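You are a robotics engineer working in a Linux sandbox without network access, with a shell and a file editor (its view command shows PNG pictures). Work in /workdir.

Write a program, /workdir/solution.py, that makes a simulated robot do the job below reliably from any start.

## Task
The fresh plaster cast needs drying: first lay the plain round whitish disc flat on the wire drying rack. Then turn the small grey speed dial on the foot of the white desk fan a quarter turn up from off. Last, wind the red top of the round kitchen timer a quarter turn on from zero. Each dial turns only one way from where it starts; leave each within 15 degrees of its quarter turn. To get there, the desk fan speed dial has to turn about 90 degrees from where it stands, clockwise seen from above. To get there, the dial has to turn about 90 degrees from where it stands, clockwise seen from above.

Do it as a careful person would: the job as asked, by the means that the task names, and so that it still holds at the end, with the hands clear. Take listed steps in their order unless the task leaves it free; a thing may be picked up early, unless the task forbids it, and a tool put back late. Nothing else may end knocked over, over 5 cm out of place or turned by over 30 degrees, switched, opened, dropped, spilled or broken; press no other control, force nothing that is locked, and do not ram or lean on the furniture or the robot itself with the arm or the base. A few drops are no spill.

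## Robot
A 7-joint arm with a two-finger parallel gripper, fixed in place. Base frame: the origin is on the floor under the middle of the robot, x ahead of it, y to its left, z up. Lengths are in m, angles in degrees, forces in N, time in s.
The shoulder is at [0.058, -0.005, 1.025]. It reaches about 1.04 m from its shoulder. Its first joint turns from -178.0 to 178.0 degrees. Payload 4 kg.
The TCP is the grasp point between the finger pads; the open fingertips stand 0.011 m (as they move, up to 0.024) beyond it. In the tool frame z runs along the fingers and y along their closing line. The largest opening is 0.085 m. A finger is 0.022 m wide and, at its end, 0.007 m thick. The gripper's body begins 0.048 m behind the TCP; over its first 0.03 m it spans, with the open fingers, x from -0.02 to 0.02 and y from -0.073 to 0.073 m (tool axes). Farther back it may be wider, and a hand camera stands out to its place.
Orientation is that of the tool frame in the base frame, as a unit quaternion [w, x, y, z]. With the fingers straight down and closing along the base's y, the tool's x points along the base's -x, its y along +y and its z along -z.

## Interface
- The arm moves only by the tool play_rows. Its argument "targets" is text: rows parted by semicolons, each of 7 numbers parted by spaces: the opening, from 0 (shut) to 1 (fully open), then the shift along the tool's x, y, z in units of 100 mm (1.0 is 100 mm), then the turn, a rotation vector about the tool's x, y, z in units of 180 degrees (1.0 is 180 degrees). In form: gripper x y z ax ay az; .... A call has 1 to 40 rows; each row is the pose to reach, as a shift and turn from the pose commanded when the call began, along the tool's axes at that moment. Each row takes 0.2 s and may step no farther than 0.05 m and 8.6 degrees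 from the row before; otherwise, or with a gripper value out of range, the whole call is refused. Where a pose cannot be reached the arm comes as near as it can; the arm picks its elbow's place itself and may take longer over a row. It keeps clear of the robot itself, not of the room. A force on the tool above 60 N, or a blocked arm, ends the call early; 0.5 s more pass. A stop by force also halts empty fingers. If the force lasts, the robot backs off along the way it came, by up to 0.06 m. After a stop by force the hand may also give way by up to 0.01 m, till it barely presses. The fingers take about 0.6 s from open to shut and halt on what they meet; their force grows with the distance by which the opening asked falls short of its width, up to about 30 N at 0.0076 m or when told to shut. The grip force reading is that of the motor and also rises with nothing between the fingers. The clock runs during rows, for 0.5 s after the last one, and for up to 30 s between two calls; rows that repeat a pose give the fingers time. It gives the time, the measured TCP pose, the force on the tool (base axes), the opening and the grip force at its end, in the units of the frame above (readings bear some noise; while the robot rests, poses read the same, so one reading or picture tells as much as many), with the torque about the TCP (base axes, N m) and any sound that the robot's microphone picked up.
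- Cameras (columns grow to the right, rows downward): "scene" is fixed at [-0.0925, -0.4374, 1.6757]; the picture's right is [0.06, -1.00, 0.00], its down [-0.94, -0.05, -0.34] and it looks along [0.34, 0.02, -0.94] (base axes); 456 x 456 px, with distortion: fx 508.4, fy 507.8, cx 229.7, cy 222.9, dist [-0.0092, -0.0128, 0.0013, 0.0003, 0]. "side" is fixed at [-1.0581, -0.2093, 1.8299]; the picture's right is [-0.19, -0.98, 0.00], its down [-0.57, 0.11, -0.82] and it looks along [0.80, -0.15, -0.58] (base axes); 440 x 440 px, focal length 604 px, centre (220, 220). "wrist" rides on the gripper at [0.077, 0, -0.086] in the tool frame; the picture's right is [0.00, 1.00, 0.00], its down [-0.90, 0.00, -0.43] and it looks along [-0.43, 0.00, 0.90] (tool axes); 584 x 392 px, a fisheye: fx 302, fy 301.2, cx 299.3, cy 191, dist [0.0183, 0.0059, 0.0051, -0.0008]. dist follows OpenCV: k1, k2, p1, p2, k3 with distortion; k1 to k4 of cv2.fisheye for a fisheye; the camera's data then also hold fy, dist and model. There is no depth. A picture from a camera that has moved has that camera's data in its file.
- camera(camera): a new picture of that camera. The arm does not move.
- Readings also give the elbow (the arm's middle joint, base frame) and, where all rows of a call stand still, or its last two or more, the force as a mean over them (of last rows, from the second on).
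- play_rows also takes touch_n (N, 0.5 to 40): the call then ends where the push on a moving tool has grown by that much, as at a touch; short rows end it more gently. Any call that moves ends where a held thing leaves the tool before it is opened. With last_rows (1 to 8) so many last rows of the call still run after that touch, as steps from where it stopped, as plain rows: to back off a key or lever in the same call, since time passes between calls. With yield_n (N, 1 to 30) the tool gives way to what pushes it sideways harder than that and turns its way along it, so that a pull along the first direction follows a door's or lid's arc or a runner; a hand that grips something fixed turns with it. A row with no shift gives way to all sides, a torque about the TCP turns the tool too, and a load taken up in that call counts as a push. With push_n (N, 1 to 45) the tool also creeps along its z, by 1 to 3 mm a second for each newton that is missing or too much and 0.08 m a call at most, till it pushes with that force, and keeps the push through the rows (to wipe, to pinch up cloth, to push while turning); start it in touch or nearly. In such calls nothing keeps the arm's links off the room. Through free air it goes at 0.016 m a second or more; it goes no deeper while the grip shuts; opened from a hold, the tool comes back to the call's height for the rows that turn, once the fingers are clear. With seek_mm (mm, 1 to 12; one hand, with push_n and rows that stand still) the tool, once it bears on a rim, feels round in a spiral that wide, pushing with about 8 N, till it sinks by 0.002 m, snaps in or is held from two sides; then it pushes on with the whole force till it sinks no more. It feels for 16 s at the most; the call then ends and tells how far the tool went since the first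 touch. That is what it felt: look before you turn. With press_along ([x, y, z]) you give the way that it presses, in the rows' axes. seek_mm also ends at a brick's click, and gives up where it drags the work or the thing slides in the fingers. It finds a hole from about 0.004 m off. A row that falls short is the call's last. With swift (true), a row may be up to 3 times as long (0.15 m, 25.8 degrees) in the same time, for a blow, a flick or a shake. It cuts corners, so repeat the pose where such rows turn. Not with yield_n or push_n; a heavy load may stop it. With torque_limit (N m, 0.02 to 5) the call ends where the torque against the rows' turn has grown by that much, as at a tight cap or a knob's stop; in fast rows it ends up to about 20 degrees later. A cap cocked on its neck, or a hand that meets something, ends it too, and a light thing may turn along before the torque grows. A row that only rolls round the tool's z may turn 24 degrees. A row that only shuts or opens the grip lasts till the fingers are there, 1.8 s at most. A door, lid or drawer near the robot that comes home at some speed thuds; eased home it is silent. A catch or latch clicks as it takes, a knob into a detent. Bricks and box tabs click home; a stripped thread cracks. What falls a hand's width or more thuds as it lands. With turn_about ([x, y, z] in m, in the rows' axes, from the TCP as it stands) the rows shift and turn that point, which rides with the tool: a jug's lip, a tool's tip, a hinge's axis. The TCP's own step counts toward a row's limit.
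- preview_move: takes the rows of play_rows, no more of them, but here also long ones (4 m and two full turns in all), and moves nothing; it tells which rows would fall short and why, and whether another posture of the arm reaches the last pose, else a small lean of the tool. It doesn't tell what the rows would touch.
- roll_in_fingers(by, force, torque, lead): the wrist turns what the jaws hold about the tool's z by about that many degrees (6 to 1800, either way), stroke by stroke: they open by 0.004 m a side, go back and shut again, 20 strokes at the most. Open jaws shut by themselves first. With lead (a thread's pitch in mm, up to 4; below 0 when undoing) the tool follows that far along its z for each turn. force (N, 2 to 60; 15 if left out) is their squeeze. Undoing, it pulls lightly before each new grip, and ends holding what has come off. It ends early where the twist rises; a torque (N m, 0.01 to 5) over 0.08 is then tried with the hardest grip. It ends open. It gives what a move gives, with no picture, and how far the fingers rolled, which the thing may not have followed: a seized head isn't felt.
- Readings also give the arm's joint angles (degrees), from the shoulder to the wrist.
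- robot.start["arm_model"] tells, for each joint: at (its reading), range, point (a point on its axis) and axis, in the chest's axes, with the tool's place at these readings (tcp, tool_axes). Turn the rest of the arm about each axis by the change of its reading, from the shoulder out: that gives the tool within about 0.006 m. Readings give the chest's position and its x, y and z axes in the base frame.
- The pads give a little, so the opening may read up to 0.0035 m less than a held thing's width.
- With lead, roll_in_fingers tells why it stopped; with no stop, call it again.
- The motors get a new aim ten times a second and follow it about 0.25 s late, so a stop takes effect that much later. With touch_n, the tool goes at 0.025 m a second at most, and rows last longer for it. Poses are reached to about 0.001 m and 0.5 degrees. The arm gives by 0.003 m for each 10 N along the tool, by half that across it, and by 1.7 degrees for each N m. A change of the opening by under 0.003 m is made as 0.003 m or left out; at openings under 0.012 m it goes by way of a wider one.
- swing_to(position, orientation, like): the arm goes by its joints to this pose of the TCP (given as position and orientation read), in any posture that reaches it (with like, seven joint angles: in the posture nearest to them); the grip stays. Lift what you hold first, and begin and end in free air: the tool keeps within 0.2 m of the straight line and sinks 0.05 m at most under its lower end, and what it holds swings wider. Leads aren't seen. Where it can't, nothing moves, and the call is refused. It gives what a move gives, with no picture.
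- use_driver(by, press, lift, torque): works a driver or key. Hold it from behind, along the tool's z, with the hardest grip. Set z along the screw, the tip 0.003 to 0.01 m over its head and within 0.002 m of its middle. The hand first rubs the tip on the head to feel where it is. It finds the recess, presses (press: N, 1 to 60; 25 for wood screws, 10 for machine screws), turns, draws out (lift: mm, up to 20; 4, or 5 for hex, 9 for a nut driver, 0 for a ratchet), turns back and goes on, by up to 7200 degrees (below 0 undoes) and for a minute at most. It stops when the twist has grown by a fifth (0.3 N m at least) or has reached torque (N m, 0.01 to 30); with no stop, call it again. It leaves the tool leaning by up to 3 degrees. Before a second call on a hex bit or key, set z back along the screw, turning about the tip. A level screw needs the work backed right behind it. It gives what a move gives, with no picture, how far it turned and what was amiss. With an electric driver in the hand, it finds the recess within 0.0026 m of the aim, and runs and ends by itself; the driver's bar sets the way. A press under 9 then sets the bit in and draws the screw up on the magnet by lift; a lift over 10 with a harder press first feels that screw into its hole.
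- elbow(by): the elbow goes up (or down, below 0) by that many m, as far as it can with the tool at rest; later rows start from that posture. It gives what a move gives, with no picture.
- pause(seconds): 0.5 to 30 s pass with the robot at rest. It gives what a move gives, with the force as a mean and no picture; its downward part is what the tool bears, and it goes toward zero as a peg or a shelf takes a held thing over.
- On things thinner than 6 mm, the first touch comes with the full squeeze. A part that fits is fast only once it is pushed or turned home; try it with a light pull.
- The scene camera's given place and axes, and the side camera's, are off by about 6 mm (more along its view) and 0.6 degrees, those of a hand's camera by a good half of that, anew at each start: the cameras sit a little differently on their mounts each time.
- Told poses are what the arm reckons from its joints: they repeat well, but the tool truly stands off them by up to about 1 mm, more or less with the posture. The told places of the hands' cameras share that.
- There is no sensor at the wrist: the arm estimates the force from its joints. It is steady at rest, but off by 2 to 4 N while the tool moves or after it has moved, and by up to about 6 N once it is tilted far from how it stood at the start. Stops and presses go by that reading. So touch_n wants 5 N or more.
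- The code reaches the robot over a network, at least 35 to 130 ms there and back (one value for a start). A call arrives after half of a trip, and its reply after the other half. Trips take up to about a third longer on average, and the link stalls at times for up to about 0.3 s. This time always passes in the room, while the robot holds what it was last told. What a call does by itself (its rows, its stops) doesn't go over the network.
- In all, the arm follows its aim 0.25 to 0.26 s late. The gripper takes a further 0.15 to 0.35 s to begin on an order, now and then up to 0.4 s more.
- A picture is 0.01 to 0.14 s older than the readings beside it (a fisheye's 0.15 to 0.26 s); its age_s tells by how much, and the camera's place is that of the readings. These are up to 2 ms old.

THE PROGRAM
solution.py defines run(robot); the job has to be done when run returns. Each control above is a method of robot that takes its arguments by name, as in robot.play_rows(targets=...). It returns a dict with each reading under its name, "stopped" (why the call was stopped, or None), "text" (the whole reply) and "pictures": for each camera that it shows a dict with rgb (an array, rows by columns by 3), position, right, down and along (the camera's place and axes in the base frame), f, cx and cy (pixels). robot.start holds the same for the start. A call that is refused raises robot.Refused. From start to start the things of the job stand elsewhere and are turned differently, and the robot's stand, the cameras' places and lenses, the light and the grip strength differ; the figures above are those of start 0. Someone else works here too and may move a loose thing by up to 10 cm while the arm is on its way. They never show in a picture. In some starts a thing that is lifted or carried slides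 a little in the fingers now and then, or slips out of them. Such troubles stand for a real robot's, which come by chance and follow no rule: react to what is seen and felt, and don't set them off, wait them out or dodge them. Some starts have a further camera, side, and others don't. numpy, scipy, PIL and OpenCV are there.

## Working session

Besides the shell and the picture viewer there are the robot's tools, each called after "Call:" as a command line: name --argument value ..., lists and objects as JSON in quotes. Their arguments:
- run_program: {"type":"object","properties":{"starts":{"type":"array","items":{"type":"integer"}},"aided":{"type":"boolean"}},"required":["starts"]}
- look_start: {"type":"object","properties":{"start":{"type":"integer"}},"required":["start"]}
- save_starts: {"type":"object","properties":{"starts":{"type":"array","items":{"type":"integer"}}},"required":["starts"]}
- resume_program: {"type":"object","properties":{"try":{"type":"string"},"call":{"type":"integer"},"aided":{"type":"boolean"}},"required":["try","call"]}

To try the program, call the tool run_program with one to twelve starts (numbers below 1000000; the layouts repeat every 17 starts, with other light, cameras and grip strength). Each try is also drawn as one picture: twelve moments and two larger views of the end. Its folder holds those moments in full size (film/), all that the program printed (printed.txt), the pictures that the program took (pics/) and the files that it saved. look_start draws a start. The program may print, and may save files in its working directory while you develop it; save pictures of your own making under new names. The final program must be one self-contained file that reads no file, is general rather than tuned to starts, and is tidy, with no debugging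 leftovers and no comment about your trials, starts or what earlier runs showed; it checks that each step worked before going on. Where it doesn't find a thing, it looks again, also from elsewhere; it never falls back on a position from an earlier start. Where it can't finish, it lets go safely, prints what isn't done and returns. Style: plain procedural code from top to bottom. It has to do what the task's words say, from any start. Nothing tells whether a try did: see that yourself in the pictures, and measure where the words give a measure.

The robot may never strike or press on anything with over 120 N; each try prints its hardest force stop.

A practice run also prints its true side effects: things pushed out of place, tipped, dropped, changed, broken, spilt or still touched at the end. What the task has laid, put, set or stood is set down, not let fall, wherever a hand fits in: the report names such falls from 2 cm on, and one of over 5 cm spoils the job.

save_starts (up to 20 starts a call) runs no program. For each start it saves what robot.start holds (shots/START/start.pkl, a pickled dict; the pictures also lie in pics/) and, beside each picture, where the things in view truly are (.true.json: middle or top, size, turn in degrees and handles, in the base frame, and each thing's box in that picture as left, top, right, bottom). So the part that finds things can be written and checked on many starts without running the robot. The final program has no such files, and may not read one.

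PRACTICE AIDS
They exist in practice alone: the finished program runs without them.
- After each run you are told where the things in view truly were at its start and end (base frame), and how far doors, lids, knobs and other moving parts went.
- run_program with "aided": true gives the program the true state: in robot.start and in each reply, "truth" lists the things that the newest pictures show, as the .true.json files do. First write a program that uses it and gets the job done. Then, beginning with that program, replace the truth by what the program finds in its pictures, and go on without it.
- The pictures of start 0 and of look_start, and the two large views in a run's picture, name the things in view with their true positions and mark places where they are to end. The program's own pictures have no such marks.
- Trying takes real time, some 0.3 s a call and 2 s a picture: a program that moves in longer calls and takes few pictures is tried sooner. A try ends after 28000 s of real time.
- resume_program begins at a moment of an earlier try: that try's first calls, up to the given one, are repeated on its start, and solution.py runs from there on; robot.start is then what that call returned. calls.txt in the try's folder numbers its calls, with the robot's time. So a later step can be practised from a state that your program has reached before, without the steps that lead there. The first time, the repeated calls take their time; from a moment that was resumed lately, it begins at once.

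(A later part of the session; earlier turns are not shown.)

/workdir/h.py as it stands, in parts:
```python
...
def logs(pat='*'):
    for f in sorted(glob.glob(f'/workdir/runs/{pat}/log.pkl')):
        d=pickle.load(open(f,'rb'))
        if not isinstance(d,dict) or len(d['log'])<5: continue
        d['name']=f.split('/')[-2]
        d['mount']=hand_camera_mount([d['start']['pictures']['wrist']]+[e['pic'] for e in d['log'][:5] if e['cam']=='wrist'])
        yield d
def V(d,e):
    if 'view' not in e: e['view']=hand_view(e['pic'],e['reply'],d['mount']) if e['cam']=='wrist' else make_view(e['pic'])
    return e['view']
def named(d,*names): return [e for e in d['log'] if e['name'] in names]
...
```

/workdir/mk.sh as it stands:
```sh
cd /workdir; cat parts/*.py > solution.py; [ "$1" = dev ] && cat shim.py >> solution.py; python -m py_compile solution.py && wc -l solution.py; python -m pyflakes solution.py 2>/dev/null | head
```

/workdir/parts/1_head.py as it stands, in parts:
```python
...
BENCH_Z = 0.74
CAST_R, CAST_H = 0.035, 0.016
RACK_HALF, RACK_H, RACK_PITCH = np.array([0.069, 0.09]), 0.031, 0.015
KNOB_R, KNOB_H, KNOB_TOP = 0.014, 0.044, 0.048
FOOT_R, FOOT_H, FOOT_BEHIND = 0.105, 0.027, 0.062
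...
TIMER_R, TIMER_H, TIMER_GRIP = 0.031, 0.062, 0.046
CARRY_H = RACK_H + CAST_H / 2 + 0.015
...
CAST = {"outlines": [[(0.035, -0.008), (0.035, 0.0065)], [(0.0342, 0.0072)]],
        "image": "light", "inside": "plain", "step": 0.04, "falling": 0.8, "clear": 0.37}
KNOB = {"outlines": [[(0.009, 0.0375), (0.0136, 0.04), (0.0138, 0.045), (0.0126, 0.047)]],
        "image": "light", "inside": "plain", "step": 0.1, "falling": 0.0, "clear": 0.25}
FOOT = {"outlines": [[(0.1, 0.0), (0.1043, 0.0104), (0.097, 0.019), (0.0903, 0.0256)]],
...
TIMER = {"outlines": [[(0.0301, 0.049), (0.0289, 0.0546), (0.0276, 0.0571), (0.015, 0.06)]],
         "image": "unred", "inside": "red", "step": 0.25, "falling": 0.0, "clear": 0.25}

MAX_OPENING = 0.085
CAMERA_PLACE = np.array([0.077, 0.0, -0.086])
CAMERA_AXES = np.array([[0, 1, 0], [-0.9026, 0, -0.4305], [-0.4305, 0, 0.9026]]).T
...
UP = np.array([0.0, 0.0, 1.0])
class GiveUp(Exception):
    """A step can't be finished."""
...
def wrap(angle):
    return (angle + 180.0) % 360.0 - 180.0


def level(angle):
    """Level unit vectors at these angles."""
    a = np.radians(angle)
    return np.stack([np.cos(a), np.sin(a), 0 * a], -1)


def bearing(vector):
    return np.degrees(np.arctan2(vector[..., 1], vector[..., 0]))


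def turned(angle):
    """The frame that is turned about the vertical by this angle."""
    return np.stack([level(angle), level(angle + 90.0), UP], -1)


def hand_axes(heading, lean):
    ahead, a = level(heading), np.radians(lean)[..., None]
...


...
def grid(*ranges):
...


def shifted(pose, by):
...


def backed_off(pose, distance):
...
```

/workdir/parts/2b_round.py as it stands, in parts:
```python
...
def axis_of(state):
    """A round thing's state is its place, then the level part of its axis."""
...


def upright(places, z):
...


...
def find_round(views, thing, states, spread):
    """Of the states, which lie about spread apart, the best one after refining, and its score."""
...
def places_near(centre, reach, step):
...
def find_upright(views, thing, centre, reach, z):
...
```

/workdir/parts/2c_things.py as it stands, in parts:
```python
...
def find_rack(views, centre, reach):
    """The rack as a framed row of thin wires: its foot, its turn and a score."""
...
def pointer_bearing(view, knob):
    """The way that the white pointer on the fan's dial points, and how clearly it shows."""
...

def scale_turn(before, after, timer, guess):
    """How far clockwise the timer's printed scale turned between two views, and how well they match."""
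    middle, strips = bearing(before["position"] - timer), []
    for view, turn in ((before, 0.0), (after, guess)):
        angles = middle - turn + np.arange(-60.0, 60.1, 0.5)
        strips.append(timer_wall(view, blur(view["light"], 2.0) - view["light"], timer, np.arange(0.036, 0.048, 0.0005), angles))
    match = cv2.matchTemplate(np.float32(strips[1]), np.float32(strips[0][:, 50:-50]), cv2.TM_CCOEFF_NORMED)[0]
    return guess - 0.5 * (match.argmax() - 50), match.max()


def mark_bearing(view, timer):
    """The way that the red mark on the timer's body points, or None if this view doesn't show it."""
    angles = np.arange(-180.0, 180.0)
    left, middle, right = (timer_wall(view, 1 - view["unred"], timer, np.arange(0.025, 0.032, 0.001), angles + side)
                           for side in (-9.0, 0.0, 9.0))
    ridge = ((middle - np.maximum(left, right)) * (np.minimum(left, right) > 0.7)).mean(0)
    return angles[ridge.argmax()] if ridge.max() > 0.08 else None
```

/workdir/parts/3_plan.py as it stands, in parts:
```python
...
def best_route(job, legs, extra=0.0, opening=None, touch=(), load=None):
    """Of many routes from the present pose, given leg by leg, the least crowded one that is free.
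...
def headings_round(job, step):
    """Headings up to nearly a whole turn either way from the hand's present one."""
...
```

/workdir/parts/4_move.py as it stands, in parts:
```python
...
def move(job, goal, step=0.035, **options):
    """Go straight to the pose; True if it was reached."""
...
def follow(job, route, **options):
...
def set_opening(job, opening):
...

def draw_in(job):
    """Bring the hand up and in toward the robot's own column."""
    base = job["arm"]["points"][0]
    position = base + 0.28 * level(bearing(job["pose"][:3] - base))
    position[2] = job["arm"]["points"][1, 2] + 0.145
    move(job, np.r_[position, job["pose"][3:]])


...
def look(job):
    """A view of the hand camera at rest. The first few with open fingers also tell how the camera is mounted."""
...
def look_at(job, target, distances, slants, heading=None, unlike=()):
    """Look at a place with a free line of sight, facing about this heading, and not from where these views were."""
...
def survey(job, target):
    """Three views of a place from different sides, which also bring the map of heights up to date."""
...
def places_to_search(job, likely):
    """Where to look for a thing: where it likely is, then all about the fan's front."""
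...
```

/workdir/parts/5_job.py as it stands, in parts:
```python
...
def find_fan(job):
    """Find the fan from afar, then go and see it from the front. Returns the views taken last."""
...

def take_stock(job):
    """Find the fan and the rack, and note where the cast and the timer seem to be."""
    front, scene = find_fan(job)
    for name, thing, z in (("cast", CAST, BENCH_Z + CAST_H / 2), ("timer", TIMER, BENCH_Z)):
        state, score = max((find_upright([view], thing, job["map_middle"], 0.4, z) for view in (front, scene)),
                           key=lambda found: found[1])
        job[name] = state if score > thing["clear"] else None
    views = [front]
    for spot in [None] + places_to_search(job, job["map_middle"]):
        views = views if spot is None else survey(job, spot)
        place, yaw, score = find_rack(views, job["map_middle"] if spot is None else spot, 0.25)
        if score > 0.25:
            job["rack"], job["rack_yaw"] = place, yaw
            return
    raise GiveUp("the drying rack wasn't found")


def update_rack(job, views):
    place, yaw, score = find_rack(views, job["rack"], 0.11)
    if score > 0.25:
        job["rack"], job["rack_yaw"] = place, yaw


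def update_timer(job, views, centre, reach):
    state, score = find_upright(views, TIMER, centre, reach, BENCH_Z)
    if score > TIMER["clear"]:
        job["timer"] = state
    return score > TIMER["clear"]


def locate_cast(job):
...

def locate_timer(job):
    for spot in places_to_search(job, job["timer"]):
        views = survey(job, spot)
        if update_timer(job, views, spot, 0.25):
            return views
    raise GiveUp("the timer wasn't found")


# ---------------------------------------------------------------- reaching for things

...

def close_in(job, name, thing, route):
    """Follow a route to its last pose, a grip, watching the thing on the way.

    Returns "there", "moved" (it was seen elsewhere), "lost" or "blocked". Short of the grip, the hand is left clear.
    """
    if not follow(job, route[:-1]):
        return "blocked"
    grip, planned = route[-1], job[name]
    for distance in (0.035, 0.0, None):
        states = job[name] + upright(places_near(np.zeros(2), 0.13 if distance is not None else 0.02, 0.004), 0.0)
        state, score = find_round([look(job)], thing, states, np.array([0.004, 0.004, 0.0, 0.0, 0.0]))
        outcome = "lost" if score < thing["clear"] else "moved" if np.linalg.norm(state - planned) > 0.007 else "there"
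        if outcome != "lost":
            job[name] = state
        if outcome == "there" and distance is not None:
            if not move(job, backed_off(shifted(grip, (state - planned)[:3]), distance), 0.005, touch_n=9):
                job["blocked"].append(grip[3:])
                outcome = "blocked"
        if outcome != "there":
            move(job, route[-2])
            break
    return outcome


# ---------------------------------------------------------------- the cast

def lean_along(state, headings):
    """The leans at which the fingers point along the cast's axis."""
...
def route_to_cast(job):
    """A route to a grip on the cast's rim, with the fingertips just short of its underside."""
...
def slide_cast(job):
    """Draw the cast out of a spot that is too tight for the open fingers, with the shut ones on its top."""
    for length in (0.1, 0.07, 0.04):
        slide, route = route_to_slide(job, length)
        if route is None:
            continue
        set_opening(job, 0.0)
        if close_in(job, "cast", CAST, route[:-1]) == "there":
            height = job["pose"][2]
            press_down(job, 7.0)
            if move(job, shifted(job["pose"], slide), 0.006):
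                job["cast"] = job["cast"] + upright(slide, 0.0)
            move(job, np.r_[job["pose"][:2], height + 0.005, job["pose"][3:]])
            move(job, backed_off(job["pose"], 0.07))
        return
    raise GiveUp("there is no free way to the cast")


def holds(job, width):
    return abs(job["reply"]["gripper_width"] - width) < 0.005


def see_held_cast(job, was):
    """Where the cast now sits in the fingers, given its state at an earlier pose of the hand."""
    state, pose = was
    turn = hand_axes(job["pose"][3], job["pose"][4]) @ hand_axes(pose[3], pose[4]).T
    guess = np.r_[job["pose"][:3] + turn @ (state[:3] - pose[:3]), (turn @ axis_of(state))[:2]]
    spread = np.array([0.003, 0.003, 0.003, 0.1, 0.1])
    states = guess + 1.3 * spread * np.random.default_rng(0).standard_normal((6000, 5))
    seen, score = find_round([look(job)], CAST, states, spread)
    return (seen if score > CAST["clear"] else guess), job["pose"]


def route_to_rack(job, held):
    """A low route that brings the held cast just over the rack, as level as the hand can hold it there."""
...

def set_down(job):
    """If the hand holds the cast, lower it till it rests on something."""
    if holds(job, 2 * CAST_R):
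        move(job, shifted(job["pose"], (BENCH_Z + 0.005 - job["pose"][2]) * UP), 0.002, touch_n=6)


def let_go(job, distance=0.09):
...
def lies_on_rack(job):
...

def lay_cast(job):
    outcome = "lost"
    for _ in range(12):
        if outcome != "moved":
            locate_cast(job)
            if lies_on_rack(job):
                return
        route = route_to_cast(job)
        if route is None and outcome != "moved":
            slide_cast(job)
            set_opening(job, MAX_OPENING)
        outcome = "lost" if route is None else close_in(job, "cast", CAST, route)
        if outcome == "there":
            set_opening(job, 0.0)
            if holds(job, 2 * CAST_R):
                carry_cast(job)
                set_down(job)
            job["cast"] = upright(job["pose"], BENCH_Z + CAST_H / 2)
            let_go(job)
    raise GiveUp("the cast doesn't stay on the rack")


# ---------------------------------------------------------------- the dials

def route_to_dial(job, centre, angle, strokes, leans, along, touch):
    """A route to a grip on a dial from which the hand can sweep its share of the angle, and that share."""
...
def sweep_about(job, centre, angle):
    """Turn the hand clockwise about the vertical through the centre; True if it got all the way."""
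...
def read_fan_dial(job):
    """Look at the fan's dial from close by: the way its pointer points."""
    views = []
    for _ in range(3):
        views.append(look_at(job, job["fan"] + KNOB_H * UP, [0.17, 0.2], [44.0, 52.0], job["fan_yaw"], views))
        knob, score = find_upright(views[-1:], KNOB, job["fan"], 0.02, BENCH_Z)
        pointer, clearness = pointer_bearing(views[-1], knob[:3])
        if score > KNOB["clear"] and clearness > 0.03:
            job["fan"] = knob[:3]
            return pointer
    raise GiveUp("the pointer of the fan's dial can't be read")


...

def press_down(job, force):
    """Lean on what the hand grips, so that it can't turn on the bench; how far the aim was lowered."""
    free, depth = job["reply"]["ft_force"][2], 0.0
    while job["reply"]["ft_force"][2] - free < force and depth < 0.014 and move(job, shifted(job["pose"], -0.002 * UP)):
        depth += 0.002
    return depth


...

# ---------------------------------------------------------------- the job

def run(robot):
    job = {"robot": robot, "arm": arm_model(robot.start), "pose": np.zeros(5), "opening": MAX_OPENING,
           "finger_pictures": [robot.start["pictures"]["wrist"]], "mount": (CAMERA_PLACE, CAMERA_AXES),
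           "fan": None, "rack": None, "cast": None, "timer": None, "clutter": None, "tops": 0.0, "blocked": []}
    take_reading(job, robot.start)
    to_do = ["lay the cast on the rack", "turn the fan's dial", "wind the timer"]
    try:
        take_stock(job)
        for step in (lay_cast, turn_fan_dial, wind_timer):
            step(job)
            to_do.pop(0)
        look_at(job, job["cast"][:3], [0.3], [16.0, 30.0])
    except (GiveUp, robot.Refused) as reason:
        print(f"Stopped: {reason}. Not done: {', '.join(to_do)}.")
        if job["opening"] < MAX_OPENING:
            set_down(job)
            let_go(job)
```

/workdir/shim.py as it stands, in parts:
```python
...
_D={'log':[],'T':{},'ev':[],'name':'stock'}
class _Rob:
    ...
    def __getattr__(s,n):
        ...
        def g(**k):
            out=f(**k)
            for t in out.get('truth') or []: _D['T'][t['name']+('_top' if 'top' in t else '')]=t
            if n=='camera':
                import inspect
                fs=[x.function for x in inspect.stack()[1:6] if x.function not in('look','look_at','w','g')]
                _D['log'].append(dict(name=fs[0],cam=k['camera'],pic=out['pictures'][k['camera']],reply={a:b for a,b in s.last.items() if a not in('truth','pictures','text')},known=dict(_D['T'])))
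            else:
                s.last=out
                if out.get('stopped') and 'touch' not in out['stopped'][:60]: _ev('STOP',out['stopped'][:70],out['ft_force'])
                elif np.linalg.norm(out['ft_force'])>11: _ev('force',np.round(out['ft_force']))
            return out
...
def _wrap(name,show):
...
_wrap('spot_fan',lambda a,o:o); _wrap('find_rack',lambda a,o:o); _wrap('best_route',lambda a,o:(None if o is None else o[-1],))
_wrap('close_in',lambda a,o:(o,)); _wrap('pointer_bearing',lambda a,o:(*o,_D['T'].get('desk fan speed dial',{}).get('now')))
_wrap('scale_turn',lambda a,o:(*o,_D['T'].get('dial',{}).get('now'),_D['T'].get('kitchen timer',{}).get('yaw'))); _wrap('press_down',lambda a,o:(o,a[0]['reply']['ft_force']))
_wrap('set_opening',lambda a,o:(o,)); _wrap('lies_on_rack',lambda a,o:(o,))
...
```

```bash
cd /workdir && python - <<'E'
p='parts/5_job.py'; s=open(p).read()
def cut(a,b,new):
    global s
    i=s.index(a); j=s.index(b,i); s=s[:i]+new+s[j:]
cut('def take_stock(job):','def update_rack','''def take_stock(job):
    """Find the fan and the rack, and note where the cast and the timer seem to be."""
    front, scene = find_fan(job)
    for name, thing, z in (("cast", CAST, BENCH_Z + CAST_H / 2), ("timer", TIMER, BENCH_Z)):
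        state, score = max((find_upright([view], thing, job["map_middle"], 0.4, z) for view in (front, scene)),
                           key=lambda found: found[1])
        job[name] = state if score > thing["clear"] else None
    for spot in places_to_search(job, find_rack([front], job["map_middle"], 0.25)[0]):
        if update_rack(job, survey(job, spot - 0.08 * level(job["fan_yaw"])), spot, 0.2):
            return
    raise GiveUp("the drying rack wasn't found")


''')
cut('def update_rack','def update_timer','''def update_rack(job, views, centre, reach):
    place, yaw, score = find_rack(views, centre, reach)
    if score > RACK_CLEAR:
        job["rack"], job["rack_yaw"] = place, yaw
    return score > RACK_CLEAR


''')
s=s.replace("        update_rack(job, views)\n","        update_rack(job, views, job[\"rack\"], 0.11)\n")
cut('def locate_timer','# ---------------------------------------------------------------- reaching','''def locate_timer(job):
    for spot in places_to_search(job, job["timer"]):
        if update_timer(job, survey(job, spot), spot, 0.25):
            return
    raise GiveUp("the timer wasn't found")


''')
cut('def close_in','# ---------------------------------------------------------------- the cast','''def close_in(job, name, thing, route):
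    """Follow a route to its last pose, watching the thing on the way.

    If it is no longer where it was, or the hand meets with something, draw back and return False.
    """
    if not follow(job, route[:-1]):
        return False
    planned = job[name]
    states = planned + upright(places_near(np.zeros(2), 0.13, 0.004), 0.0)
    for distance in (0.035, 0.0):
        state, score = find_round([look(job)], thing, states, FLAT_SPREAD)
        if score > thing["clear"]:
            job[name] = state
        if score <= thing["clear"] or np.linalg.norm(state - planned) > 0.007:
            break
        if not move(job, backed_off(shifted(route[-1], (state - planned)[:3]), distance), 0.005, touch_n=9):
            job["blocked"].append(route[-1, 3:])
            break
    else:
        return True
    move(job, route[-2])
    return False


''')
s=s.replace('''close_in(job, "cast", CAST, route[:-1]) == "there":''','''close_in(job, "cast", CAST, route[:-1]):''')
s=s.replace('''            move(job, backed_off(job["pose"], 0.07))
        return
''','''            move(job, backed_off(job["pose"], 0.09))
        set_opening(job, MAX_OPENING)
        return
''')
cut('def see_held_cast','def set_down','''def route_to_rack(job, cast):
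    """A low route that brings the held cast just over the rack, as level as the hand can hold it there."""
    pose, side = job["pose"], level(job["rack_yaw"] + 90.0)
    goal = job["rack"] + 0.02 * side * np.sign(side @ level(job["fan_yaw"] + 90.0)) + CARRY_H * UP
    headings, tilts, aside, up = grid(headings_round(job, 15.0), [-15.0, 0.0, 15.0],
                                      np.arange(-0.08, 0.081, 0.04), [0.0, 0.03]).T
    leans = pose[4] - lean_along(cast, pose[3]) + tilts
    axes = hand_axes(pose[3], pose[4])
    places = goal + 0.0006 * np.abs(tilts)[:, None] * UP - hand_axes(headings, leans) @ ((cast[:3] - pose[:3]) @ axes)
    ends = np.c_[places, headings, leans]
    bends = shifted((pose + ends) / 2, aside[:, None] * level(bearing(goal - cast[:3]) + 90.0) + up[:, None] * UP)
    laid = shifted(ends, -0.012 * UP)
    rim = cast[:3] + 0.027 * np.cross(axis_of(cast), level(np.arange(0.0, 360.0, 30.0)))
    load = np.c_[(rim - pose[:3]) @ axes, np.full(len(rim), 0.008)]
    return best_route(job, [bends, ends, laid, backed_off(laid, 0.09)], np.abs(tilts) / 5 + 100 * up,
                      MAX_OPENING, ("rack",), load)


def carry_cast(job):
    """Lift the gripped cast and carry it over the rack, for as long as it stays held."""
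    cast, job["cast"] = job["cast"], None
    lift = max(BENCH_Z + CARRY_H + CAST_R * np.linalg.norm(cast[3:]) - cast[2], 0.012) * UP
    if move(job, shifted(job["pose"], lift), 0.015) and holds(job, 2 * CAST_R):
        route = route_to_rack(job, shifted(cast, lift))
        if route is not None:
            follow(job, route[:2], step=0.025)


''')
cut('def lay_cast','# ---------------------------------------------------------------- the dials','''def lay_cast(job):
    for _ in range(10):
        locate_cast(job)
        if lies_on_rack(job):
            return
        route = route_to_cast(job)
        if route is None:
            slide_cast(job)
        elif close_in(job, "cast", CAST, route):
            set_opening(job, 0.0)
            if holds(job, 2 * CAST_R):
                carry_cast(job)
                set_down(job)
            job["cast"] = upright(job["pose"], BENCH_Z + CAST_H / 2)
            let_go(job)
    raise GiveUp("the cast doesn't stay on the rack")


''')
cut('def press_down','# ---------------------------------------------------------------- the job','''def read_timer_mark(job, likely):
    """The way that the red mark on the timer's body points, or None if it can't be seen from any side."""
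    for turn in (180.0, 90.0, -90.0, 0.0):
        view = look_at(job, job["timer"][:3] + 0.03 * UP, [0.25, 0.3], [37.0, 44.0], likely + turn)
        mark = mark_bearing(view, job["timer"][:3]) if update_timer(job, [view], job["timer"], 0.02) else None
        if mark is not None:
            return mark
    return None


def wind_stroke(job, angle):
    """Grip the timer's top and turn it, pressing down so that its body stays put. Returns how far it was turned."""
    start = job["pose"]
    set_opening(job, 0.0)
    if holds(job, 2 * TIMER_R):
        press_down(job, 14.0)
        sweep_about(job, job["timer"][:3], angle)
        move(job, shifted(job["pose"], (start[2] - job["pose"][2]) / 2 * UP))
    set_opening(job, MAX_OPENING)
    move(job, np.r_[job["pose"][:2], start[2], job["pose"][3:]])
    return start[3] - job["pose"][3]


def wind_timer(job):
    job["blocked"] = []
    missing = 91.0
    for _ in range(8):
        locate_timer(job)
        mark = read_timer_mark(job, job["fan_yaw"] - 90.0)
        centre = job["timer"][:3] + TIMER_GRIP * UP
        route, strokes = route_to_dial(job, centre, missing, (1, 2, 3), np.arange(-40.0, 41.0, 10.0), 0.012, ("timer",))
        if route is None:
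            raise GiveUp("there is no free way to the timer")
        if not close_in(job, "timer", TIMER, route):
            continue
        share = missing / strokes
        for stroke in range(strokes):
            missing -= wind_stroke(job, share)
            if stroke == strokes - 1 or not sweep_about(job, job["timer"][:3], job["pose"][3] - route[-1, 3]):
                break
        move(job, backed_off(job["pose"], 0.07))
        now = None if mark is None else read_timer_mark(job, mark)
        missing += 0.0 if now is None else wrap(mark - now)
        if abs(missing) < 7.0:
            return
    raise GiveUp("the timer doesn't come to its quarter turn")


''')
s=s.replace('''def holds(job, width):
    return abs(job["reply"]["gripper_width"] - width) < 0.005


''','')
s=s.replace('''        look_at(job, job["cast"][:3], [0.3], [16.0, 30.0])
''','''        look_at(job, job["cast"][:3], [0.3], [16.0, 30.0])
''')
open(p,'w').write(s)
p='parts/4_move.py'; s=open(p).read()
s=s.replace('''def draw_in(job):''','''def holds(job, width):
    return abs(job["reply"]["gripper_width"] - width) < 0.005


def press_down(job, force):
    """Lower the hand in small steps till it bears with this force on what is under it."""
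    free = job["reply"]["ft_force"][2]
    for _ in range(7):
        if not move(job, shifted(job["pose"], -0.002 * UP)) or job["reply"]["ft_force"][2] - free > force:
            return


def draw_in(job):''')
open(p,'w').write(s)
p='parts/2c_things.py'; s=open(p).read()
cut('def scale_turn','def mark_bearing','')
s=s.replace("ridge.max() > 0.08 else None","ridge.max() > 0.15 else None")
open(p,'w').write(s)
p='parts/1_head.py'; s=open(p).read()
s=s.replace("\nMAX_OPENING =","RACK_CLEAR = 0.22\nFLAT_SPREAD = np.array([0.004, 0.004, 0.0, 0.0, 0.0])\n\nMAX_OPENING =")
open(p,'w').write(s)
p='parts/2b_round.py'; s=open(p).read()
s=s.replace("np.array([0.004, 0.004, 0.0, 0.0, 0.0]))","FLAT_SPREAD)")
open(p,'w').write(s)
p='shim.py'; s=open(p).read()
s=s.replace("_wrap('scale_turn',lambda a,o:(*o,_D['T'].get('dial',{}).get('now'),_D['T'].get('kitchen timer',{}).get('yaw')))","_wrap('mark_bearing',lambda a,o:(o,_D['T'].get('dial',{}).get('now'),_D['T'].get('kitchen timer',{}).get('yaw')))")
s=s.replace("if out.get('stopped') and 'touch' not in out['stopped'][:60]:","if out.get('stopped'):")
s=s.replace("_wrap('close_in',","_wrap('slide_cast',lambda a,o:()); _wrap('set_down',lambda a,o:(a[0]['pose'],)); _wrap('close_in',")
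open(p,'w').write(s)
E
cat > t_ptr.py <<'E'
from h import *
import h,sys
rows=[]
for d in logs(sys.argv[1]):
    for e in named(d,'knobview','knobview2','read_fan_dial'):
        K=e['known']; k=K['desk fan speed dial']; c=np.r_[k['centre'][:2],BENCH_Z]; yaw=K['desk fan']['yaw']; v=V(d,e)
        st,sc=find_upright([v],KNOB,c,0.02,BENCH_Z); out=[]
        for top in (.048,.0485,.049,.0495,.05):
            h.KNOB_TOP=top; a,r=pointer_bearing(v,st[:3]); out+=[wrap(yaw-a-k['now']),r]
        print(d['name'],e['name'],k['now'],round(sc,2),np.array(out))
E
python t_ptr.py '01*'; sh mk.sh dev
```

```text
011_start0 knobview 0.0 0.45 [-1.    0.29  0.    0.26  0.    0.23  1.    0.19  2.    0.15]
011_start0 knobview2 89.6 0.44 [-6.6   0.17 -1.6   0.17  4.4   0.17  9.4   0.15 15.4   0.13]
011_start12 knobview 0.0 0.42 [-1.    0.4   0.    0.39  0.    0.37  1.    0.34  2.    0.3 ]
011_start12 knobview2 90.6 0.39 [-5.6   0.17  0.4   0.19  5.4   0.2  10.4   0.19 15.4   0.17]
011_start4 knobview 0.0 0.44 [0.   0.26 0.   0.24 1.   0.2  2.   0.16 2.   0.12]
011_start4 knobview2 89.9 0.44 [-8.9   0.13 -3.9   0.14  2.1   0.14  8.1   0.13 13.1   0.12]
011_start7 knobview 0.0 0.4 [0.   0.27 1.   0.26 2.   0.24 3.   0.21 4.   0.19]
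011_start7 knobview2 89.8 0.38 [-7.8   0.14 -2.8   0.15  2.2   0.15  7.2   0.13 12.2   0.11]
011_start9 knobview 0.0 0.37 [-1.    0.35  0.    0.34  0.    0.33  1.    0.31  2.    0.27]
011_start9 knobview2 89.0 0.24 [-5.    0.18  0.    0.19  5.    0.19 10.    0.18 16.    0.16]
013_start6 read_fan_dial 0.0 0.34 [1.   0.4  1.   0.39 1.   0.38 1.   0.35 1.   0.32]
013_start6 read_fan_dial 90.6 0.37 [-5.6   0.26 -0.6   0.26  3.4   0.25  8.4   0.23 12.4   0.2 ]
013_start9 read_fan_dial 0.0 0.36 [0.   0.38 0.   0.36 0.   0.35 1.   0.32 1.   0.29]
013_start9 read_fan_dial 90.2 0.32 [-4.2   0.25  0.8   0.25  4.8   0.24  9.8   0.22 13.8   0.18]
1172 solution.py
```

```bash
cd /workdir && sed -i 's/KNOB_R, KNOB_H, KNOB_TOP = 0.014, 0.044, 0.048$/KNOB_R, KNOB_H, KNOB_TOP = 0.014, 0.044, 0.0486/; s/"step": 0.1, "falling": 0.0, "clear": 0.25/"step": 0.1, "falling": 0.0, "clear": 0.22/' parts/1_head.py && sed -i 's/clearness > 0.03/clearness > 0.07/' parts/5_job.py && grep -n "KNOB_TOP =\|0.22}" parts/1_head.py; sh mk.sh dev
```

```text
17:KNOB_R, KNOB_H, KNOB_TOP = 0.014, 0.044, 0.0486
28:        "image": "light", "inside": "plain", "step": 0.1, "falling": 0.0, "clear": 0.22}
1172 solution.py
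```

Call:
run_program --starts '[9,6,12,13,14,7]' --aided true

```text
start 9: the program ran to its end; ended at 249 s after 159 calls; force stops 0; side effects: none; picture: runs/014_start9/film.png
truly, at the start (base frame, m): fresh round cast middle [0.205, -0.755, 0.748], turned 91.0 degrees; drying rack top [0.095, -0.485, 0.771], turned 0.0 degrees; desk fan speed dial middle [0.243, -0.535, 0.781], turned to 0.0 degrees (shut 0.0, open 120.0); dial middle [-0.014, -0.68, 0.788], turned to 0.0 degrees (shut 0.0, open 355.0); desk fan vanes middle [0.258, -0.535, 1.006], turned to -0.0 degrees (shut 0.0, open 360.0); desk fan head middle [0.33, -0.535, 1.006], turned to 0.0 degrees (shut 0.0, open 25.0); drying rack middle [0.095, -0.484, 0.756], turned 0.0 degrees; alginate jar lid middle [-0.1, -0.455, 0.842], turned 0.0 degrees; desk fan middle [0.305, -0.535, 0.876], turned 0.0 degrees; alginate jar middle [-0.1, -0.455, 0.792], turned 0.0 degrees; powder spoon middle [-0.065, -0.575, 0.749], turned 4.0 degrees; plaster jar lid middle [-0.215, -0.455, 0.842], turned 0.0 degrees; kitchen timer middle [-0.014, -0.68, 0.757], turned 0.0 degrees; square mould middle [0.055, -0.71, 0.755], turned 8.0 degrees; desk fan plug middle [0.476, -0.65, 0.9], turned -90.0 degrees; mixing stick middle [-0.206, -0.562, 0.811], turned 0.0 degrees
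truly, at the end (base frame, m): fresh round cast middle [0.094, -0.464, 0.779], turned -164.0 degrees; drying rack top [0.095, -0.485, 0.771], turned 0.0 degrees; desk fan speed dial middle [0.242, -0.533, 0.781], turned to 100.1 degrees (shut 0.0, open 120.0); dial middle [-0.014, -0.682, 0.788], turned to 89.1 degrees (shut 0.0, open 355.0); desk fan vanes middle [0.257, -0.533, 1.005], turned to 389180.8 degrees (shut 0.0, open 360.0); drying rack middle [0.095, -0.484, 0.756], turned 0.0 degrees; alginate jar lid middle [-0.1, -0.455, 0.842], turned 0.0 degrees; desk fan head middle [0.329, -0.534, 1.006], turned to 0.3 degrees (shut 0.0, open 25.0); alginate jar middle [-0.1, -0.455, 0.792], turned 0.0 degrees; powder spoon middle [-0.065, -0.575, 0.749], turned 4.0 degrees; desk fan middle [0.304, -0.534, 0.876], turned -1.0 degrees; kitchen timer middle [-0.014, -0.682, 0.757], turned -2.0 degrees; plaster jar lid middle [-0.215, -0.455, 0.842], turned 0.0 degrees; square mould middle [0.055, -0.71, 0.755], turned 8.0 degrees; mixing stick middle [-0.206, -0.562, 0.811], turned 0.0 degrees; mixing stick middle [-0.206, -0.585, 0.811], turned 0.0 degrees
truly, parts that move: desk fan speed dial turns from 0 (shut) to 120 (open) degrees: 0 at the start, 0 to 100.1 on the way, 100.1 at the end; dial turns from 0 (shut) to 355 (open) degrees: 0 at the start, 0 to 89.8 on the way, 89.1 at the end; desk fan vanes turns from 0 (shut) to 360 (open) degrees: -0 at the start, -0.1 to 389181 on the way, 389181 at the end; desk fan head turns from 0 (shut) to 25 (open) degrees: 0 at the start, 0 to 0.3 on the way, 0.3 at the end; vibrator plate slides from 0 (shut) to 3 (open) mm: -0 at the start, -0 to -0 on the way, -0 at the end; kitchen scale tare button slides from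 0 (shut) to 2 (open) mm: -0 at the start, -0 to -0 on the way, -0 at the end

start 6: the program ran to its end; ended at 257 s after 156 calls; force stops 0; side effects: none; picture: runs/014_start6/film.png
truly, at the start (base frame, m): fresh round cast middle [0.679, -0.374, 0.748], turned -87.0 degrees; drying rack top [0.375, -0.311, 0.771], turned 45.0 degrees; desk fan speed dial middle [0.515, -0.242, 0.781], turned to 0.0 degrees (shut 0.0, open 120.0); dial middle [0.436, -0.526, 0.788], turned to 0.0 degrees (shut 0.0, open 355.0); desk fan vanes middle [0.525, -0.231, 1.006], turned to -0.0 degrees (shut 0.0, open 360.0); desk fan head middle [0.576, -0.181, 1.006], turned to 0.0 degrees (shut 0.0, open 25.0); desk fan middle [0.559, -0.198, 0.876], turned 45.0 degrees; drying rack middle [0.374, -0.311, 0.756], turned 45.0 degrees; alginate jar lid middle [0.216, -0.428, 0.842], turned 45.0 degrees; desk fan plug middle [0.761, -0.158, 0.9], turned -45.0 degrees
truly, at the end (base frame, m): fresh round cast middle [0.362, -0.297, 0.779], turned -73.0 degrees; drying rack top [0.375, -0.311, 0.771], turned 45.0 degrees; desk fan speed dial middle [0.515, -0.242, 0.781], turned to 89.5 degrees (shut 0.0, open 120.0); dial middle [0.436, -0.527, 0.788], turned to 89.5 degrees (shut 0.0, open 355.0); desk fan vanes middle [0.525, -0.231, 1.006], turned to 21843.4 degrees (shut 0.0, open 360.0); drying rack middle [0.374, -0.311, 0.756], turned 45.0 degrees; alginate jar lid middle [0.216, -0.428, 0.842], turned 45.0 degrees; desk fan head middle [0.576, -0.181, 1.006], turned to 0.2 degrees (shut 0.0, open 25.0); powder spoon middle [0.325, -0.488, 0.749], turned 49.0 degrees; alginate jar middle [0.216, -0.428, 0.792], turned 45.0 degrees;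 kitchen timer middle [0.436, -0.527, 0.757], turned 44.0 degrees; square mould middle [0.505, -0.499, 0.755], turned 53.0 degrees; desk fan middle [0.558, -0.198, 0.876], turned 45.0 degrees; plaster jar lid middle [0.134, -0.509, 0.842], turned 45.0 degrees; mixing stick middle [0.216, -0.579, 0.811], turned 45.0 degrees; mixing stick middle [0.232, -0.595, 0.811], turned 45.0 degrees
truly, parts that move: desk fan speed dial turns from 0 (shut) to 120 (open) degrees: 0 at the start, 0 to 89.8 on the way, 89.5 at the end; dial turns from 0 (shut) to 355 (open) degrees: 0 at the start, 0 to 90.6 on the way, 89.5 at the end; desk fan vanes turns from 0 (shut) to 360 (open) degrees: -0 at the start, -0 to 21843.4 on the way, 21843.4 at the end; desk fan head turns from 0 (shut) to 25 (open) degrees: 0 at the start, 0 to 0.2 on the way, 0.2 at the end; vibrator plate slides from 0 (shut) to 3 (open) mm: -0 at the start, -0 to -0 on the way, -0 at the end; kitchen scale tare button slides from 0 (shut) to 2 (open) mm: -0 at the start, -0 to -0 on the way, -0 at the end

start 12: the program ran to its end; ended at 317 s after 206 calls; force stops 0; side effects: none; picture: runs/014_start12/film.png
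truly, at the start (base frame, m): fresh round cast middle [0.085, -0.625, 0.748], turned 0.0 degrees; drying rack top [0.095, -0.485, 0.771], turned 0.0 degrees; desk fan speed dial middle [0.243, -0.535, 0.781], turned to 0.0 degrees (shut 0.0, open 120.0); dial middle [0.191, -0.741, 0.788], turned to 0.0 degrees (shut 0.0, open 355.0); desk fan vanes middle [0.258, -0.535, 1.006], turned to -0.0 degrees (shut 0.0, open 360.0); alginate jar lid middle [-0.1, -0.455, 0.842], turned 0.0 degrees; desk fan head middle [0.33, -0.535, 1.006], turned to 0.0 degrees (shut 0.0, open 25.0); drying rack middle [0.095, -0.484, 0.756], turned 0.0 degrees; alginate jar middle [-0.1, -0.455, 0.792], turned 0.0 degrees; plaster jar lid middle [-0.215, -0.455, 0.842], turned 0.0 degrees; powder spoon middle [-0.065, -0.575, 0.749], turned 4.0 degrees; plaster jar middle [-0.215, -0.455, 0.792], turned 0.0 degrees; mixing stick middle [-0.206, -0.562, 0.811], turned 0.0 degrees
truly, at the end (base frame, m): fresh round cast middle [0.096, -0.465, 0.779], turned -62.0 degrees; drying rack top [0.095, -0.485, 0.771], turned 0.0 degrees; desk fan speed dial middle [0.243, -0.535, 0.781], turned to 90.0 degrees (shut 0.0, open 120.0); dial middle [0.193, -0.743, 0.788], turned to 86.8 degrees (shut 0.0, open 355.0); desk fan vanes middle [0.258, -0.535, 1.006], turned to 20882.8 degrees (shut 0.0, open 360.0); drying rack middle [0.095, -0.484, 0.756], turned 0.0 degrees; alginate jar lid middle [-0.1, -0.455, 0.842], turned 0.0 degrees; desk fan head middle [0.33, -0.535, 1.006], turned to 0.2 degrees (shut 0.0, open 25.0); alginate jar middle [-0.1, -0.455, 0.792], turned 0.0 degrees; powder spoon middle [-0.065, -0.575, 0.749], turned 4.0 degrees; desk fan middle [0.305, -0.535,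 0.876], turned 0.0 degrees; plaster jar lid middle [-0.215, -0.455, 0.842], turned 0.0 degrees; square mould middle [0.055, -0.71, 0.755], turned 8.0 degrees; mixing stick middle [-0.206, -0.562, 0.811], turned 0.0 degrees; mixing stick middle [-0.206, -0.585, 0.811], turned 0.0 degrees; plaster jar middle [-0.215, -0.455, 0.792], turned 0.0 degrees
truly, parts that move: desk fan speed dial turns from 0 (shut) to 120 (open) degrees: 0 at the start, 0 to 90 on the way, 90 at the end; dial turns from 0 (shut) to 355 (open) degrees: 0 at the start, 0 to 88.6 on the way, 86.8 at the end; desk fan vanes turns from 0 (shut) to 360 (open) degrees: -0 at the start, -0 to 20882.8 on the way, 20882.8 at the end; desk fan head turns from 0 (shut) to 25 (open) degrees: 0 at the start, 0 to 0.2 on the way, 0.2 at the end; vibrator plate slides from 0 (shut) to 3 (open) mm: -0 at the start, -0 to -0 on the way, -0 at the end; kitchen scale tare button slides from 0 (shut) to 2 (open) mm: -0 at the start, -0 to -0 on the way, -0 at the end

start 13: the program ran to its end; ended at 225 s after 147 calls; force stops 0; side effects: none; picture: runs/014_start13/film.png
truly, at the start (base frame, m): fresh round cast middle [0.337, -0.67, 0.748], turned 68.0 degrees; drying rack top [0.145, -0.435, 0.771], turned 0.0 degrees; desk fan speed dial middle [0.293, -0.485, 0.781], turned to 0.0 degrees (shut 0.0, open 120.0); dial middle [0.224, -0.705, 0.788], turned to 0.0 degrees (shut 0.0, open 355.0); desk fan vanes middle [0.308, -0.485, 1.006], turned to -0.0 degrees (shut 0.0, open 360.0); desk fan head middle [0.38, -0.485, 1.006], turned to 0.0 degrees (shut 0.0, open 25.0); desk fan middle [0.355, -0.485, 0.876], turned 0.0 degrees; desk fan plug middle [0.526, -0.6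, 0.9], turned -90.0 degrees; drying rack middle [0.145, -0.434, 0.756], turned 0.0 degrees; desk fan cord middle [0.498, -0.572, 0.777]
truly, at the end (base frame, m): fresh round cast middle [0.144, -0.416, 0.779], turned 112.0 degrees; drying rack top [0.145, -0.435, 0.771], turned 0.0 degrees; desk fan speed dial middle [0.293, -0.485, 0.781], turned to 90.6 degrees (shut 0.0, open 120.0); dial middle [0.226, -0.708, 0.788], turned to 18.9 degrees (shut 0.0, open 355.0); desk fan vanes middle [0.308, -0.485, 1.006], turned to 21084.2 degrees (shut 0.0, open 360.0); drying rack middle [0.145, -0.434, 0.756], turned 0.0 degrees; alginate jar lid middle [-0.05, -0.405, 0.842], turned 0.0 degrees; powder spoon middle [-0.015, -0.525, 0.749], turned 4.0 degrees; alginate jar middle [-0.05, -0.405, 0.792], turned 0.0 degrees; desk fan head middle [0.38, -0.485, 1.006], turned to 0.2 degrees (shut 0.0, open 25.0); square mould middle [0.105, -0.66, 0.755], turned 8.0 degrees; plaster jar lid middle [-0.165, -0.405, 0.842], turned 0.0 degrees; desk fan middle [0.355, -0.485, 0.876], turned 0.0 degrees; mixing stick middle [-0.156, -0.512, 0.811], turned 0.0 degrees; mixing stick middle [-0.156, -0.535, 0.811], turned 0.0 degrees; mixing stick middle [-0.156, -0.558, 0.811], turned 0.0 degrees
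truly, parts that move: desk fan speed dial turns from 0 (shut) to 120 (open) degrees: 0 at the start, 0 to 90.6 on the way, 90.6 at the end; dial turns from 0 (shut) to 355 (open) degrees: 0 at the start, 0 to 20 on the way, 18.9 at the end; desk fan vanes turns from 0 (shut) to 360 (open) degrees: -0 at the start, -0 to 21084.2 on the way, 21084.2 at the end; desk fan head turns from 0 (shut) to 25 (open) degrees: 0 at the start, 0 to 0.2 on the way, 0.2 at the end; vibrator plate slides from 0 (shut) to 3 (open) mm: -0 at the start, -0 to -0 on the way, -0 at the end; kitchen scale tare button slides from 0 (shut) to 2 (open) mm: -0 at the start, -0 to -0 on the way, -0 at the end

start 14: the program ran to its end; ended at 111 s after 58 calls; force stops 0; side effects: none; picture: runs/014_start14/film.png
truly, at the start (base frame, m): fresh round cast middle [0.573, -0.099, 0.748], turned 45.0 degrees; drying rack top [0.481, 0.007, 0.771], turned 45.0 degrees; desk fan speed dial middle [0.621, 0.076, 0.781], turned to 0.0 degrees (shut 0.0, open 120.0); dial middle [0.732, -0.36, 0.788], turned to 0.0 degrees (shut 0.0, open 355.0); desk fan vanes middle [0.632, 0.087, 1.006], turned to -0.0 degrees (shut 0.0, open 360.0); desk fan head middle [0.682, 0.137, 1.006], turned to 0.0 degrees (shut 0.0, open 25.0); desk fan middle [0.665, 0.12, 0.876], turned 45.0 degrees; drying rack middle [0.48, 0.007, 0.756], turned 45.0 degrees; desk fan plug middle [0.867, 0.16, 0.9], turned -45.0 degrees; alginate jar lid middle [0.322, -0.11, 0.842], turned 45.0 degrees; desk fan cord middle [0.827, 0.16, 0.777]
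truly, at the end (base frame, m): fresh round cast middle [0.466, 0.021, 0.779], turned 45.0 degrees; drying rack top [0.481, 0.007, 0.771], turned 45.0 degrees; desk fan speed dial middle [0.621, 0.076, 0.781], turned to 0.0 degrees (shut 0.0, open 120.0); dial middle [0.732, -0.36, 0.788], turned to 0.0 degrees (shut 0.0, open 355.0); desk fan vanes middle [0.632, 0.087, 1.006], turned to -0.0 degrees (shut 0.0, open 360.0); desk fan head middle [0.682, 0.137, 1.006], turned to 0.0 degrees (shut 0.0, open 25.0); drying rack middle [0.48, 0.007, 0.756], turned 45.0 degrees; desk fan middle [0.665, 0.12, 0.876], turned 45.0 degrees; alginate jar lid middle [0.322, -0.11, 0.842], turned 45.0 degrees; powder spoon middle [0.431, -0.17, 0.749], turned 49.0 degrees; square mould middle [0.612, -0.18, 0.755], turned 53.0 degrees; alginate jar middle [0.322, -0.11, 0.792], turned 45.0 degrees; desk fan plug middle [0.867, 0.16, 0.9], turned -45.0 degrees; desk fan cord middle [0.827, 0.16, 0.777]; plaster jar lid middle [0.24, -0.191, 0.842], turned 45.0 degrees; round mould middle [0.682, -0.265, 0.755], turned 45.0 degrees
truly, parts that move: desk fan speed dial turns from 0 (shut) to 120 (open) degrees: 0 at the start, 0 to 0 on the way, 0 at the end; dial turns from 0 (shut) to 355 (open) degrees: 0 at the start, 0 to 0 on the way, 0 at the end; desk fan vanes turns from 0 (shut) to 360 (open) degrees: -0 at the start, -0 to -0 on the way, -0 at the end; desk fan head turns from 0 (shut) to 25 (open) degrees: 0 at the start, 0 to 0 on the way, 0 at the end; kitchen scale tare button slides from 0 (shut) to 2 (open) mm: -0 at the start, -0 to -0 on the way, -0 at the end; vibrator plate slides from 0 (shut) to 3 (open) mm: -0 at the start, -0 to -0 on the way, -0 at the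 end
Stopped: there is no free way to the fan's dial. Not done: turn the fan's dial, wind the timer.

start 7: the program ran to its end; ended at 206 s after 132 calls; force stops 0; side effects: none; picture: runs/014_start7/film.png
truly, at the start (base frame, m): fresh round cast middle [0.085, -0.575, 0.748], turned 0.0 degrees; drying rack top [0.095, -0.435, 0.771], turned 0.0 degrees; desk fan speed dial middle [0.243, -0.485, 0.781], turned to 0.0 degrees (shut 0.0, open 120.0); dial middle [0.163, -0.658, 0.788], turned to 0.0 degrees (shut 0.0, open 355.0); alginate jar lid middle [-0.1, -0.405, 0.842], turned 0.0 degrees; plaster jar lid middle [-0.215, -0.405, 0.842], turned 0.0 degrees; mixing stick middle [-0.206, -0.512, 0.811], turned 0.0 degrees; alginate jar middle [-0.1, -0.405, 0.792], turned 0.0 degrees; plaster jar middle [-0.215, -0.405, 0.792], turned 0.0 degrees; mixing stick middle [-0.206, -0.535, 0.811], turned 0.0 degrees; mixing stick middle [-0.206, -0.558, 0.811], turned 0.0 degrees; stick pot middle [-0.22, -0.535, 0.782], turned 0.0 degrees; water jug middle [-0.355, -0.43, 0.812], turned -160.0 degrees; powder spoon middle [-0.065, -0.525, 0.749], turned 4.0 degrees; drying rack middle [0.095, -0.434, 0.756], turned 0.0 degrees; mixing cup middle [-0.35, -0.575, 0.79], turned 0.0 degrees
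truly, at the end (base frame, m): fresh round cast middle [0.094, -0.415, 0.779], turned 3.0 degrees; drying rack top [0.095, -0.435, 0.771], turned 0.0 degrees; desk fan speed dial middle [0.243, -0.485, 0.781], turned to 90.0 degrees (shut 0.0, open 120.0); dial middle [0.164, -0.661, 0.788], turned to 89.5 degrees (shut 0.0, open 355.0); desk fan vanes middle [0.258, -0.485, 1.006], turned to 23007.2 degrees (shut 0.0, open 360.0); drying rack middle [0.095, -0.434, 0.756], turned 0.0 degrees; alginate jar lid middle [-0.1, -0.405, 0.842], turned 0.0 degrees; desk fan head middle [0.33, -0.485, 1.006], turned to 0.2 degrees (shut 0.0, open 25.0); alginate jar middle [-0.1, -0.405, 0.792], turned 0.0 degrees; powder spoon middle [-0.065, -0.525, 0.749], turned 4.0 degrees; desk fan middle [0.305, -0.485, 0.876], turned 0.0 degrees; plaster jar lid middle [-0.215, -0.405, 0.842], turned 0.0 degrees; square mould middle [0.055, -0.66, 0.755], turned 8.0 degrees; kitchen timer middle [0.164, -0.661, 0.757], turned -10.0 degrees; mixing stick middle [-0.206, -0.512, 0.811], turned 0.0 degrees; mixing stick middle [-0.206, -0.535, 0.811], turned 0.0 degrees
truly, parts that move: desk fan speed dial turns from 0 (shut) to 120 (open) degrees: 0 at the start, 0 to 90.1 on the way, 90 at the end; dial turns from 0 (shut) to 355 (open) degrees: 0 at the start, 0 to 90.6 on the way, 89.5 at the end; desk fan vanes turns from 0 (shut) to 360 (open) degrees: -0 at the start, -0 to 23007.2 on the way, 23007.2 at the end; desk fan head turns from 0 (shut) to 25 (open) degrees: 0 at the start, 0 to 0.2 on the way, 0.2 at the end; kitchen scale tare button slides from 0 (shut) to 2 (open) mm: -0 at the start, -0 to -0 on the way, -0 at the end; vibrator plate slides from 0 (shut) to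 3 (open) mm: -0 at the start, -0 to -0 on the way, -0 at the end
```

```bash
cd /workdir; f(){ echo "== $1"; grep -v "best_route \[\|set_opening 0.085\|set_opening 0.05" runs/$1/ev.txt | cut -c1-110 | awk -v p="$2" '$0~p{s=1} s'; }; f 014_start9 pointer_b; f 014_start13 "pointer_bearing -8"; f 014_start7 "pointer_bearing -[89]"; f 014_start12 "pointer_bearing -[89]"; f 014_start14 "lies_on_rack True"
```

```text
== 014_start9
 14 102.2 pointer_bearing -10.000 0.176 0.000 (0.0s)
 14 114.2 set_opening 0.028 (1.8s)
 14 121.1 set_opening 0.028 (2.0s)
 14 128.0 set_opening 0.028 (1.8s)
 15 142.3 find_round KNOB 1 0.252 err [-28.2   9.8]  (0.0s)
 15 142.3 pointer_bearing -161.000 0.001 89.000 (0.0s)
 16 148.8 find_round KNOB 1 0.354 err [-0.1 -0.3]  (0.0s)
 16 148.8 pointer_bearing -89.000 0.238 89.000 (0.0s)
 16 160.9 set_opening 0.028 (1.8s)
 17 173.3 find_round KNOB 1 0.375 err [ 0.5 -0.3]  (0.0s)
 17 173.3 pointer_bearing -102.000 0.241 100.100 (0.0s)
 20 197.7 find_round TIMER 3 0.583 err [-0.1 -0.1]  (0.3s)
 21 210.2 find_round TIMER 1 0.643 err [ 0.3 -0.5]  (0.0s)
 21 210.2 mark_bearing None 0.000 0.000 (0.0s)
 22 212.3 find_round TIMER 1 0.642 err [ 0.5 -0.4]  (0.0s)
 22 212.3 mark_bearing None 0.000 0.000 (0.0s)
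 23 216.4 find_round TIMER 1 0.559 err [-0.5 -0. ]  (0.0s)
 23 216.4 mark_bearing None 0.000 0.000 (0.0s)
 24 218.4 find_round TIMER 1 0.550 err [-0.5 -0.4]  (0.0s)
 24 218.4 mark_bearing None 0.000 0.000 (0.0s)
 25 224.8 find_round TIMER 1 0.606 err [-0.4 -0.2]  (0.1s)
 26 228.1 find_round TIMER 1 0.606 err [-0.5 -0.2]  (0.1s)
 26 230.4 close_in True (14.7s)
 26 232.1 set_opening 0.061 (1.6s)
 26 235.0 force [-0.  5. 10.]
 26 235.8 force [-0.  6. 13.]
 26 236.5 force [-0.  7. 15.]
 26 236.5 press_down None [-0.3, 6.9, 15.3] (5.0s)
 26 241.3 force [ 0.  3. 15.]
== 014_start13
 15 137.5 pointer_bearing -88.000 0.219 90.600 (0.0s)
 18 158.0 find_round TIMER 3 0.622 err [-0.4 -0.7]  (0.3s)
 19 160.9 find_round TIMER 1 0.615 err [-0.7 -0.2]  (0.0s)
 19 160.9 mark_bearing None 0.000 92.000 (0.0s)
 20 163.2 find_round TIMER 1 0.614 err [-0.6 -0.3]  (0.0s)
 20 163.2 mark_bearing None 0.000 92.000 (0.0s)
 21 166.7 find_round TIMER 1 0.597 err [ 0.1 -1.1]  (0.0s)
 21 166.7 mark_bearing None 0.000 92.000 (0.0s)
 22 172.8 find_round TIMER 1 0.596 err [-0.1 -1.1]  (0.0s)
 22 172.8 mark_bearing None 0.000 92.000 (0.0s)
 22 172.8 best_route None (1.2s)
 23 182.0 find_round TIMER 1 0.616 err [ 1.1 -1.1]  (0.1s)
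 24 185.4 find_round TIMER 1 0.538 err [ 1.8 -1.5]  (0.1s)
 24 187.8 close_in True (11.4s)
 24 189.5 set_opening 0.061 (1.8s)
 24 193.5 force [-1.  2. 12.]
 24 194.3 force [-1.  4. 14.]
 24 194.3 press_down None [-1.0, 3.5, 14.3] (5.5s)
 24 197.1 force [-2. -6. 13.]
 24 206.2 set_opening 0.061 (2.7s)
 24 210.2 force [-1.  2. 13.]
 24 210.9 force [-2.  4. 15.]
 24 210.9 press_down None [-1.6, 3.7, 15.2] (5.9s)
 24 213.8 force [-2. -5. 14.]
== 014_start7
 15 129.6 pointer_bearing -91.000 0.209 90.000 (0.0s)
 18 147.3 find_round TIMER 3 0.599 err [-0.9  0.1]  (0.3s)
 19 155.5 find_round TIMER 1 0.602 err [-0.8  0.2]  (0.1s)
 19 155.5 mark_bearing None 0.000 -9.000 (0.0s)
 20 158.1 find_round TIMER 1 0.596 err [-0.8  0.2]  (0.0s)
 20 158.1 mark_bearing None 0.000 -9.000 (0.0s)
 21 161.9 find_round TIMER 1 0.584 err [-0.1  0.4]  (0.0s)
 21 161.9 mark_bearing None 0.000 -9.000 (0.0s)
 22 168.5 find_round TIMER 1 0.583 err [-0.3  0.6]  (0.0s)
 22 168.5 mark_bearing None 0.000 -9.000 (0.0s)
 23 179.6 find_round TIMER 1 0.640 err [-0.9 -0.4]  (0.1s)
 24 182.9 find_round TIMER 1 0.617 err [-0.6 -0.7]  (0.1s)
 24 185.2 close_in True (12.0s)
 24 187.0 set_opening 0.062 (1.5s)
 24 189.3 force [-0.  5. 13.]
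 24 190.1 force [-0.  6. 15.]
 24 190.8 force [-0.  7. 18.]
 24 190.8 press_down None [-0.3, 7.0, 18.2] (4.0s)
 24 195.7 force [ 0.  5. 18.]
== 014_start12
 30 230.5 pointer_bearing -91.000 0.280 90.000 (0.0s)
 33 252.9 find_round TIMER 3 0.629 err [-1.5 -0.7]  (0.3s)
 34 261.2 find_round TIMER 1 0.615 err [-1.6 -0.4]  (0.0s)
 34 261.2 mark_bearing 115.000 0.000 -154.000 (0.0s)
 34 261.2 best_route None (1.0s)
 35 266.4 find_round TIMER 1 0.610 err [-0.6 -0.6]  (0.1s)
 36 270.0 find_round TIMER 1 0.539 err [-0.5 -0.7]  (0.1s)
 36 273.0 close_in True (8.1s)
 36 274.7 set_opening 0.061 (1.1s)
 36 279.2 force [-1.  4. 12.]
 36 280.0 force [-2.  6. 14.]
 36 280.0 press_down None [-1.5, 5.7, 14.1] (7.4s)
 36 282.8 force [-1.  3. 14.]
 36 292.0 set_opening 0.062 (1.6s)
 36 295.1 force [-1.  5. 10.]
 36 295.8 force [-1.  4. 12.]
 36 296.6 force [-1.  5. 14.]
 36 297.3 force [-1.  6. 16.]
 36 297.3 press_down None [-1.2, 6.4, 16.4] (5.0s)
 36 300.1 force [-0.  3. 16.]
 37 311.6 find_round TIMER 1 0.595 err [-1.5 -0.8]  (0.0s)
 37 311.6 mark_bearing 115.000 87.300 -155.000 (0.0s)
== 014_start14
 13  95.1 lies_on_rack True (0.0s)
 14 106.3 find_round KNOB 1 0.374 err [-0.7 -0.3]  (0.0s)
 14 106.3 pointer_bearing 44.000 0.339 0.000 (0.0s)
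 14 107.8 best_route None (0.2s)
 14 107.8 best_route None (0.2s)
 14 107.8 set_down [  0.583   0.052   0.887 391.846  38.   ] (0.0s)
```

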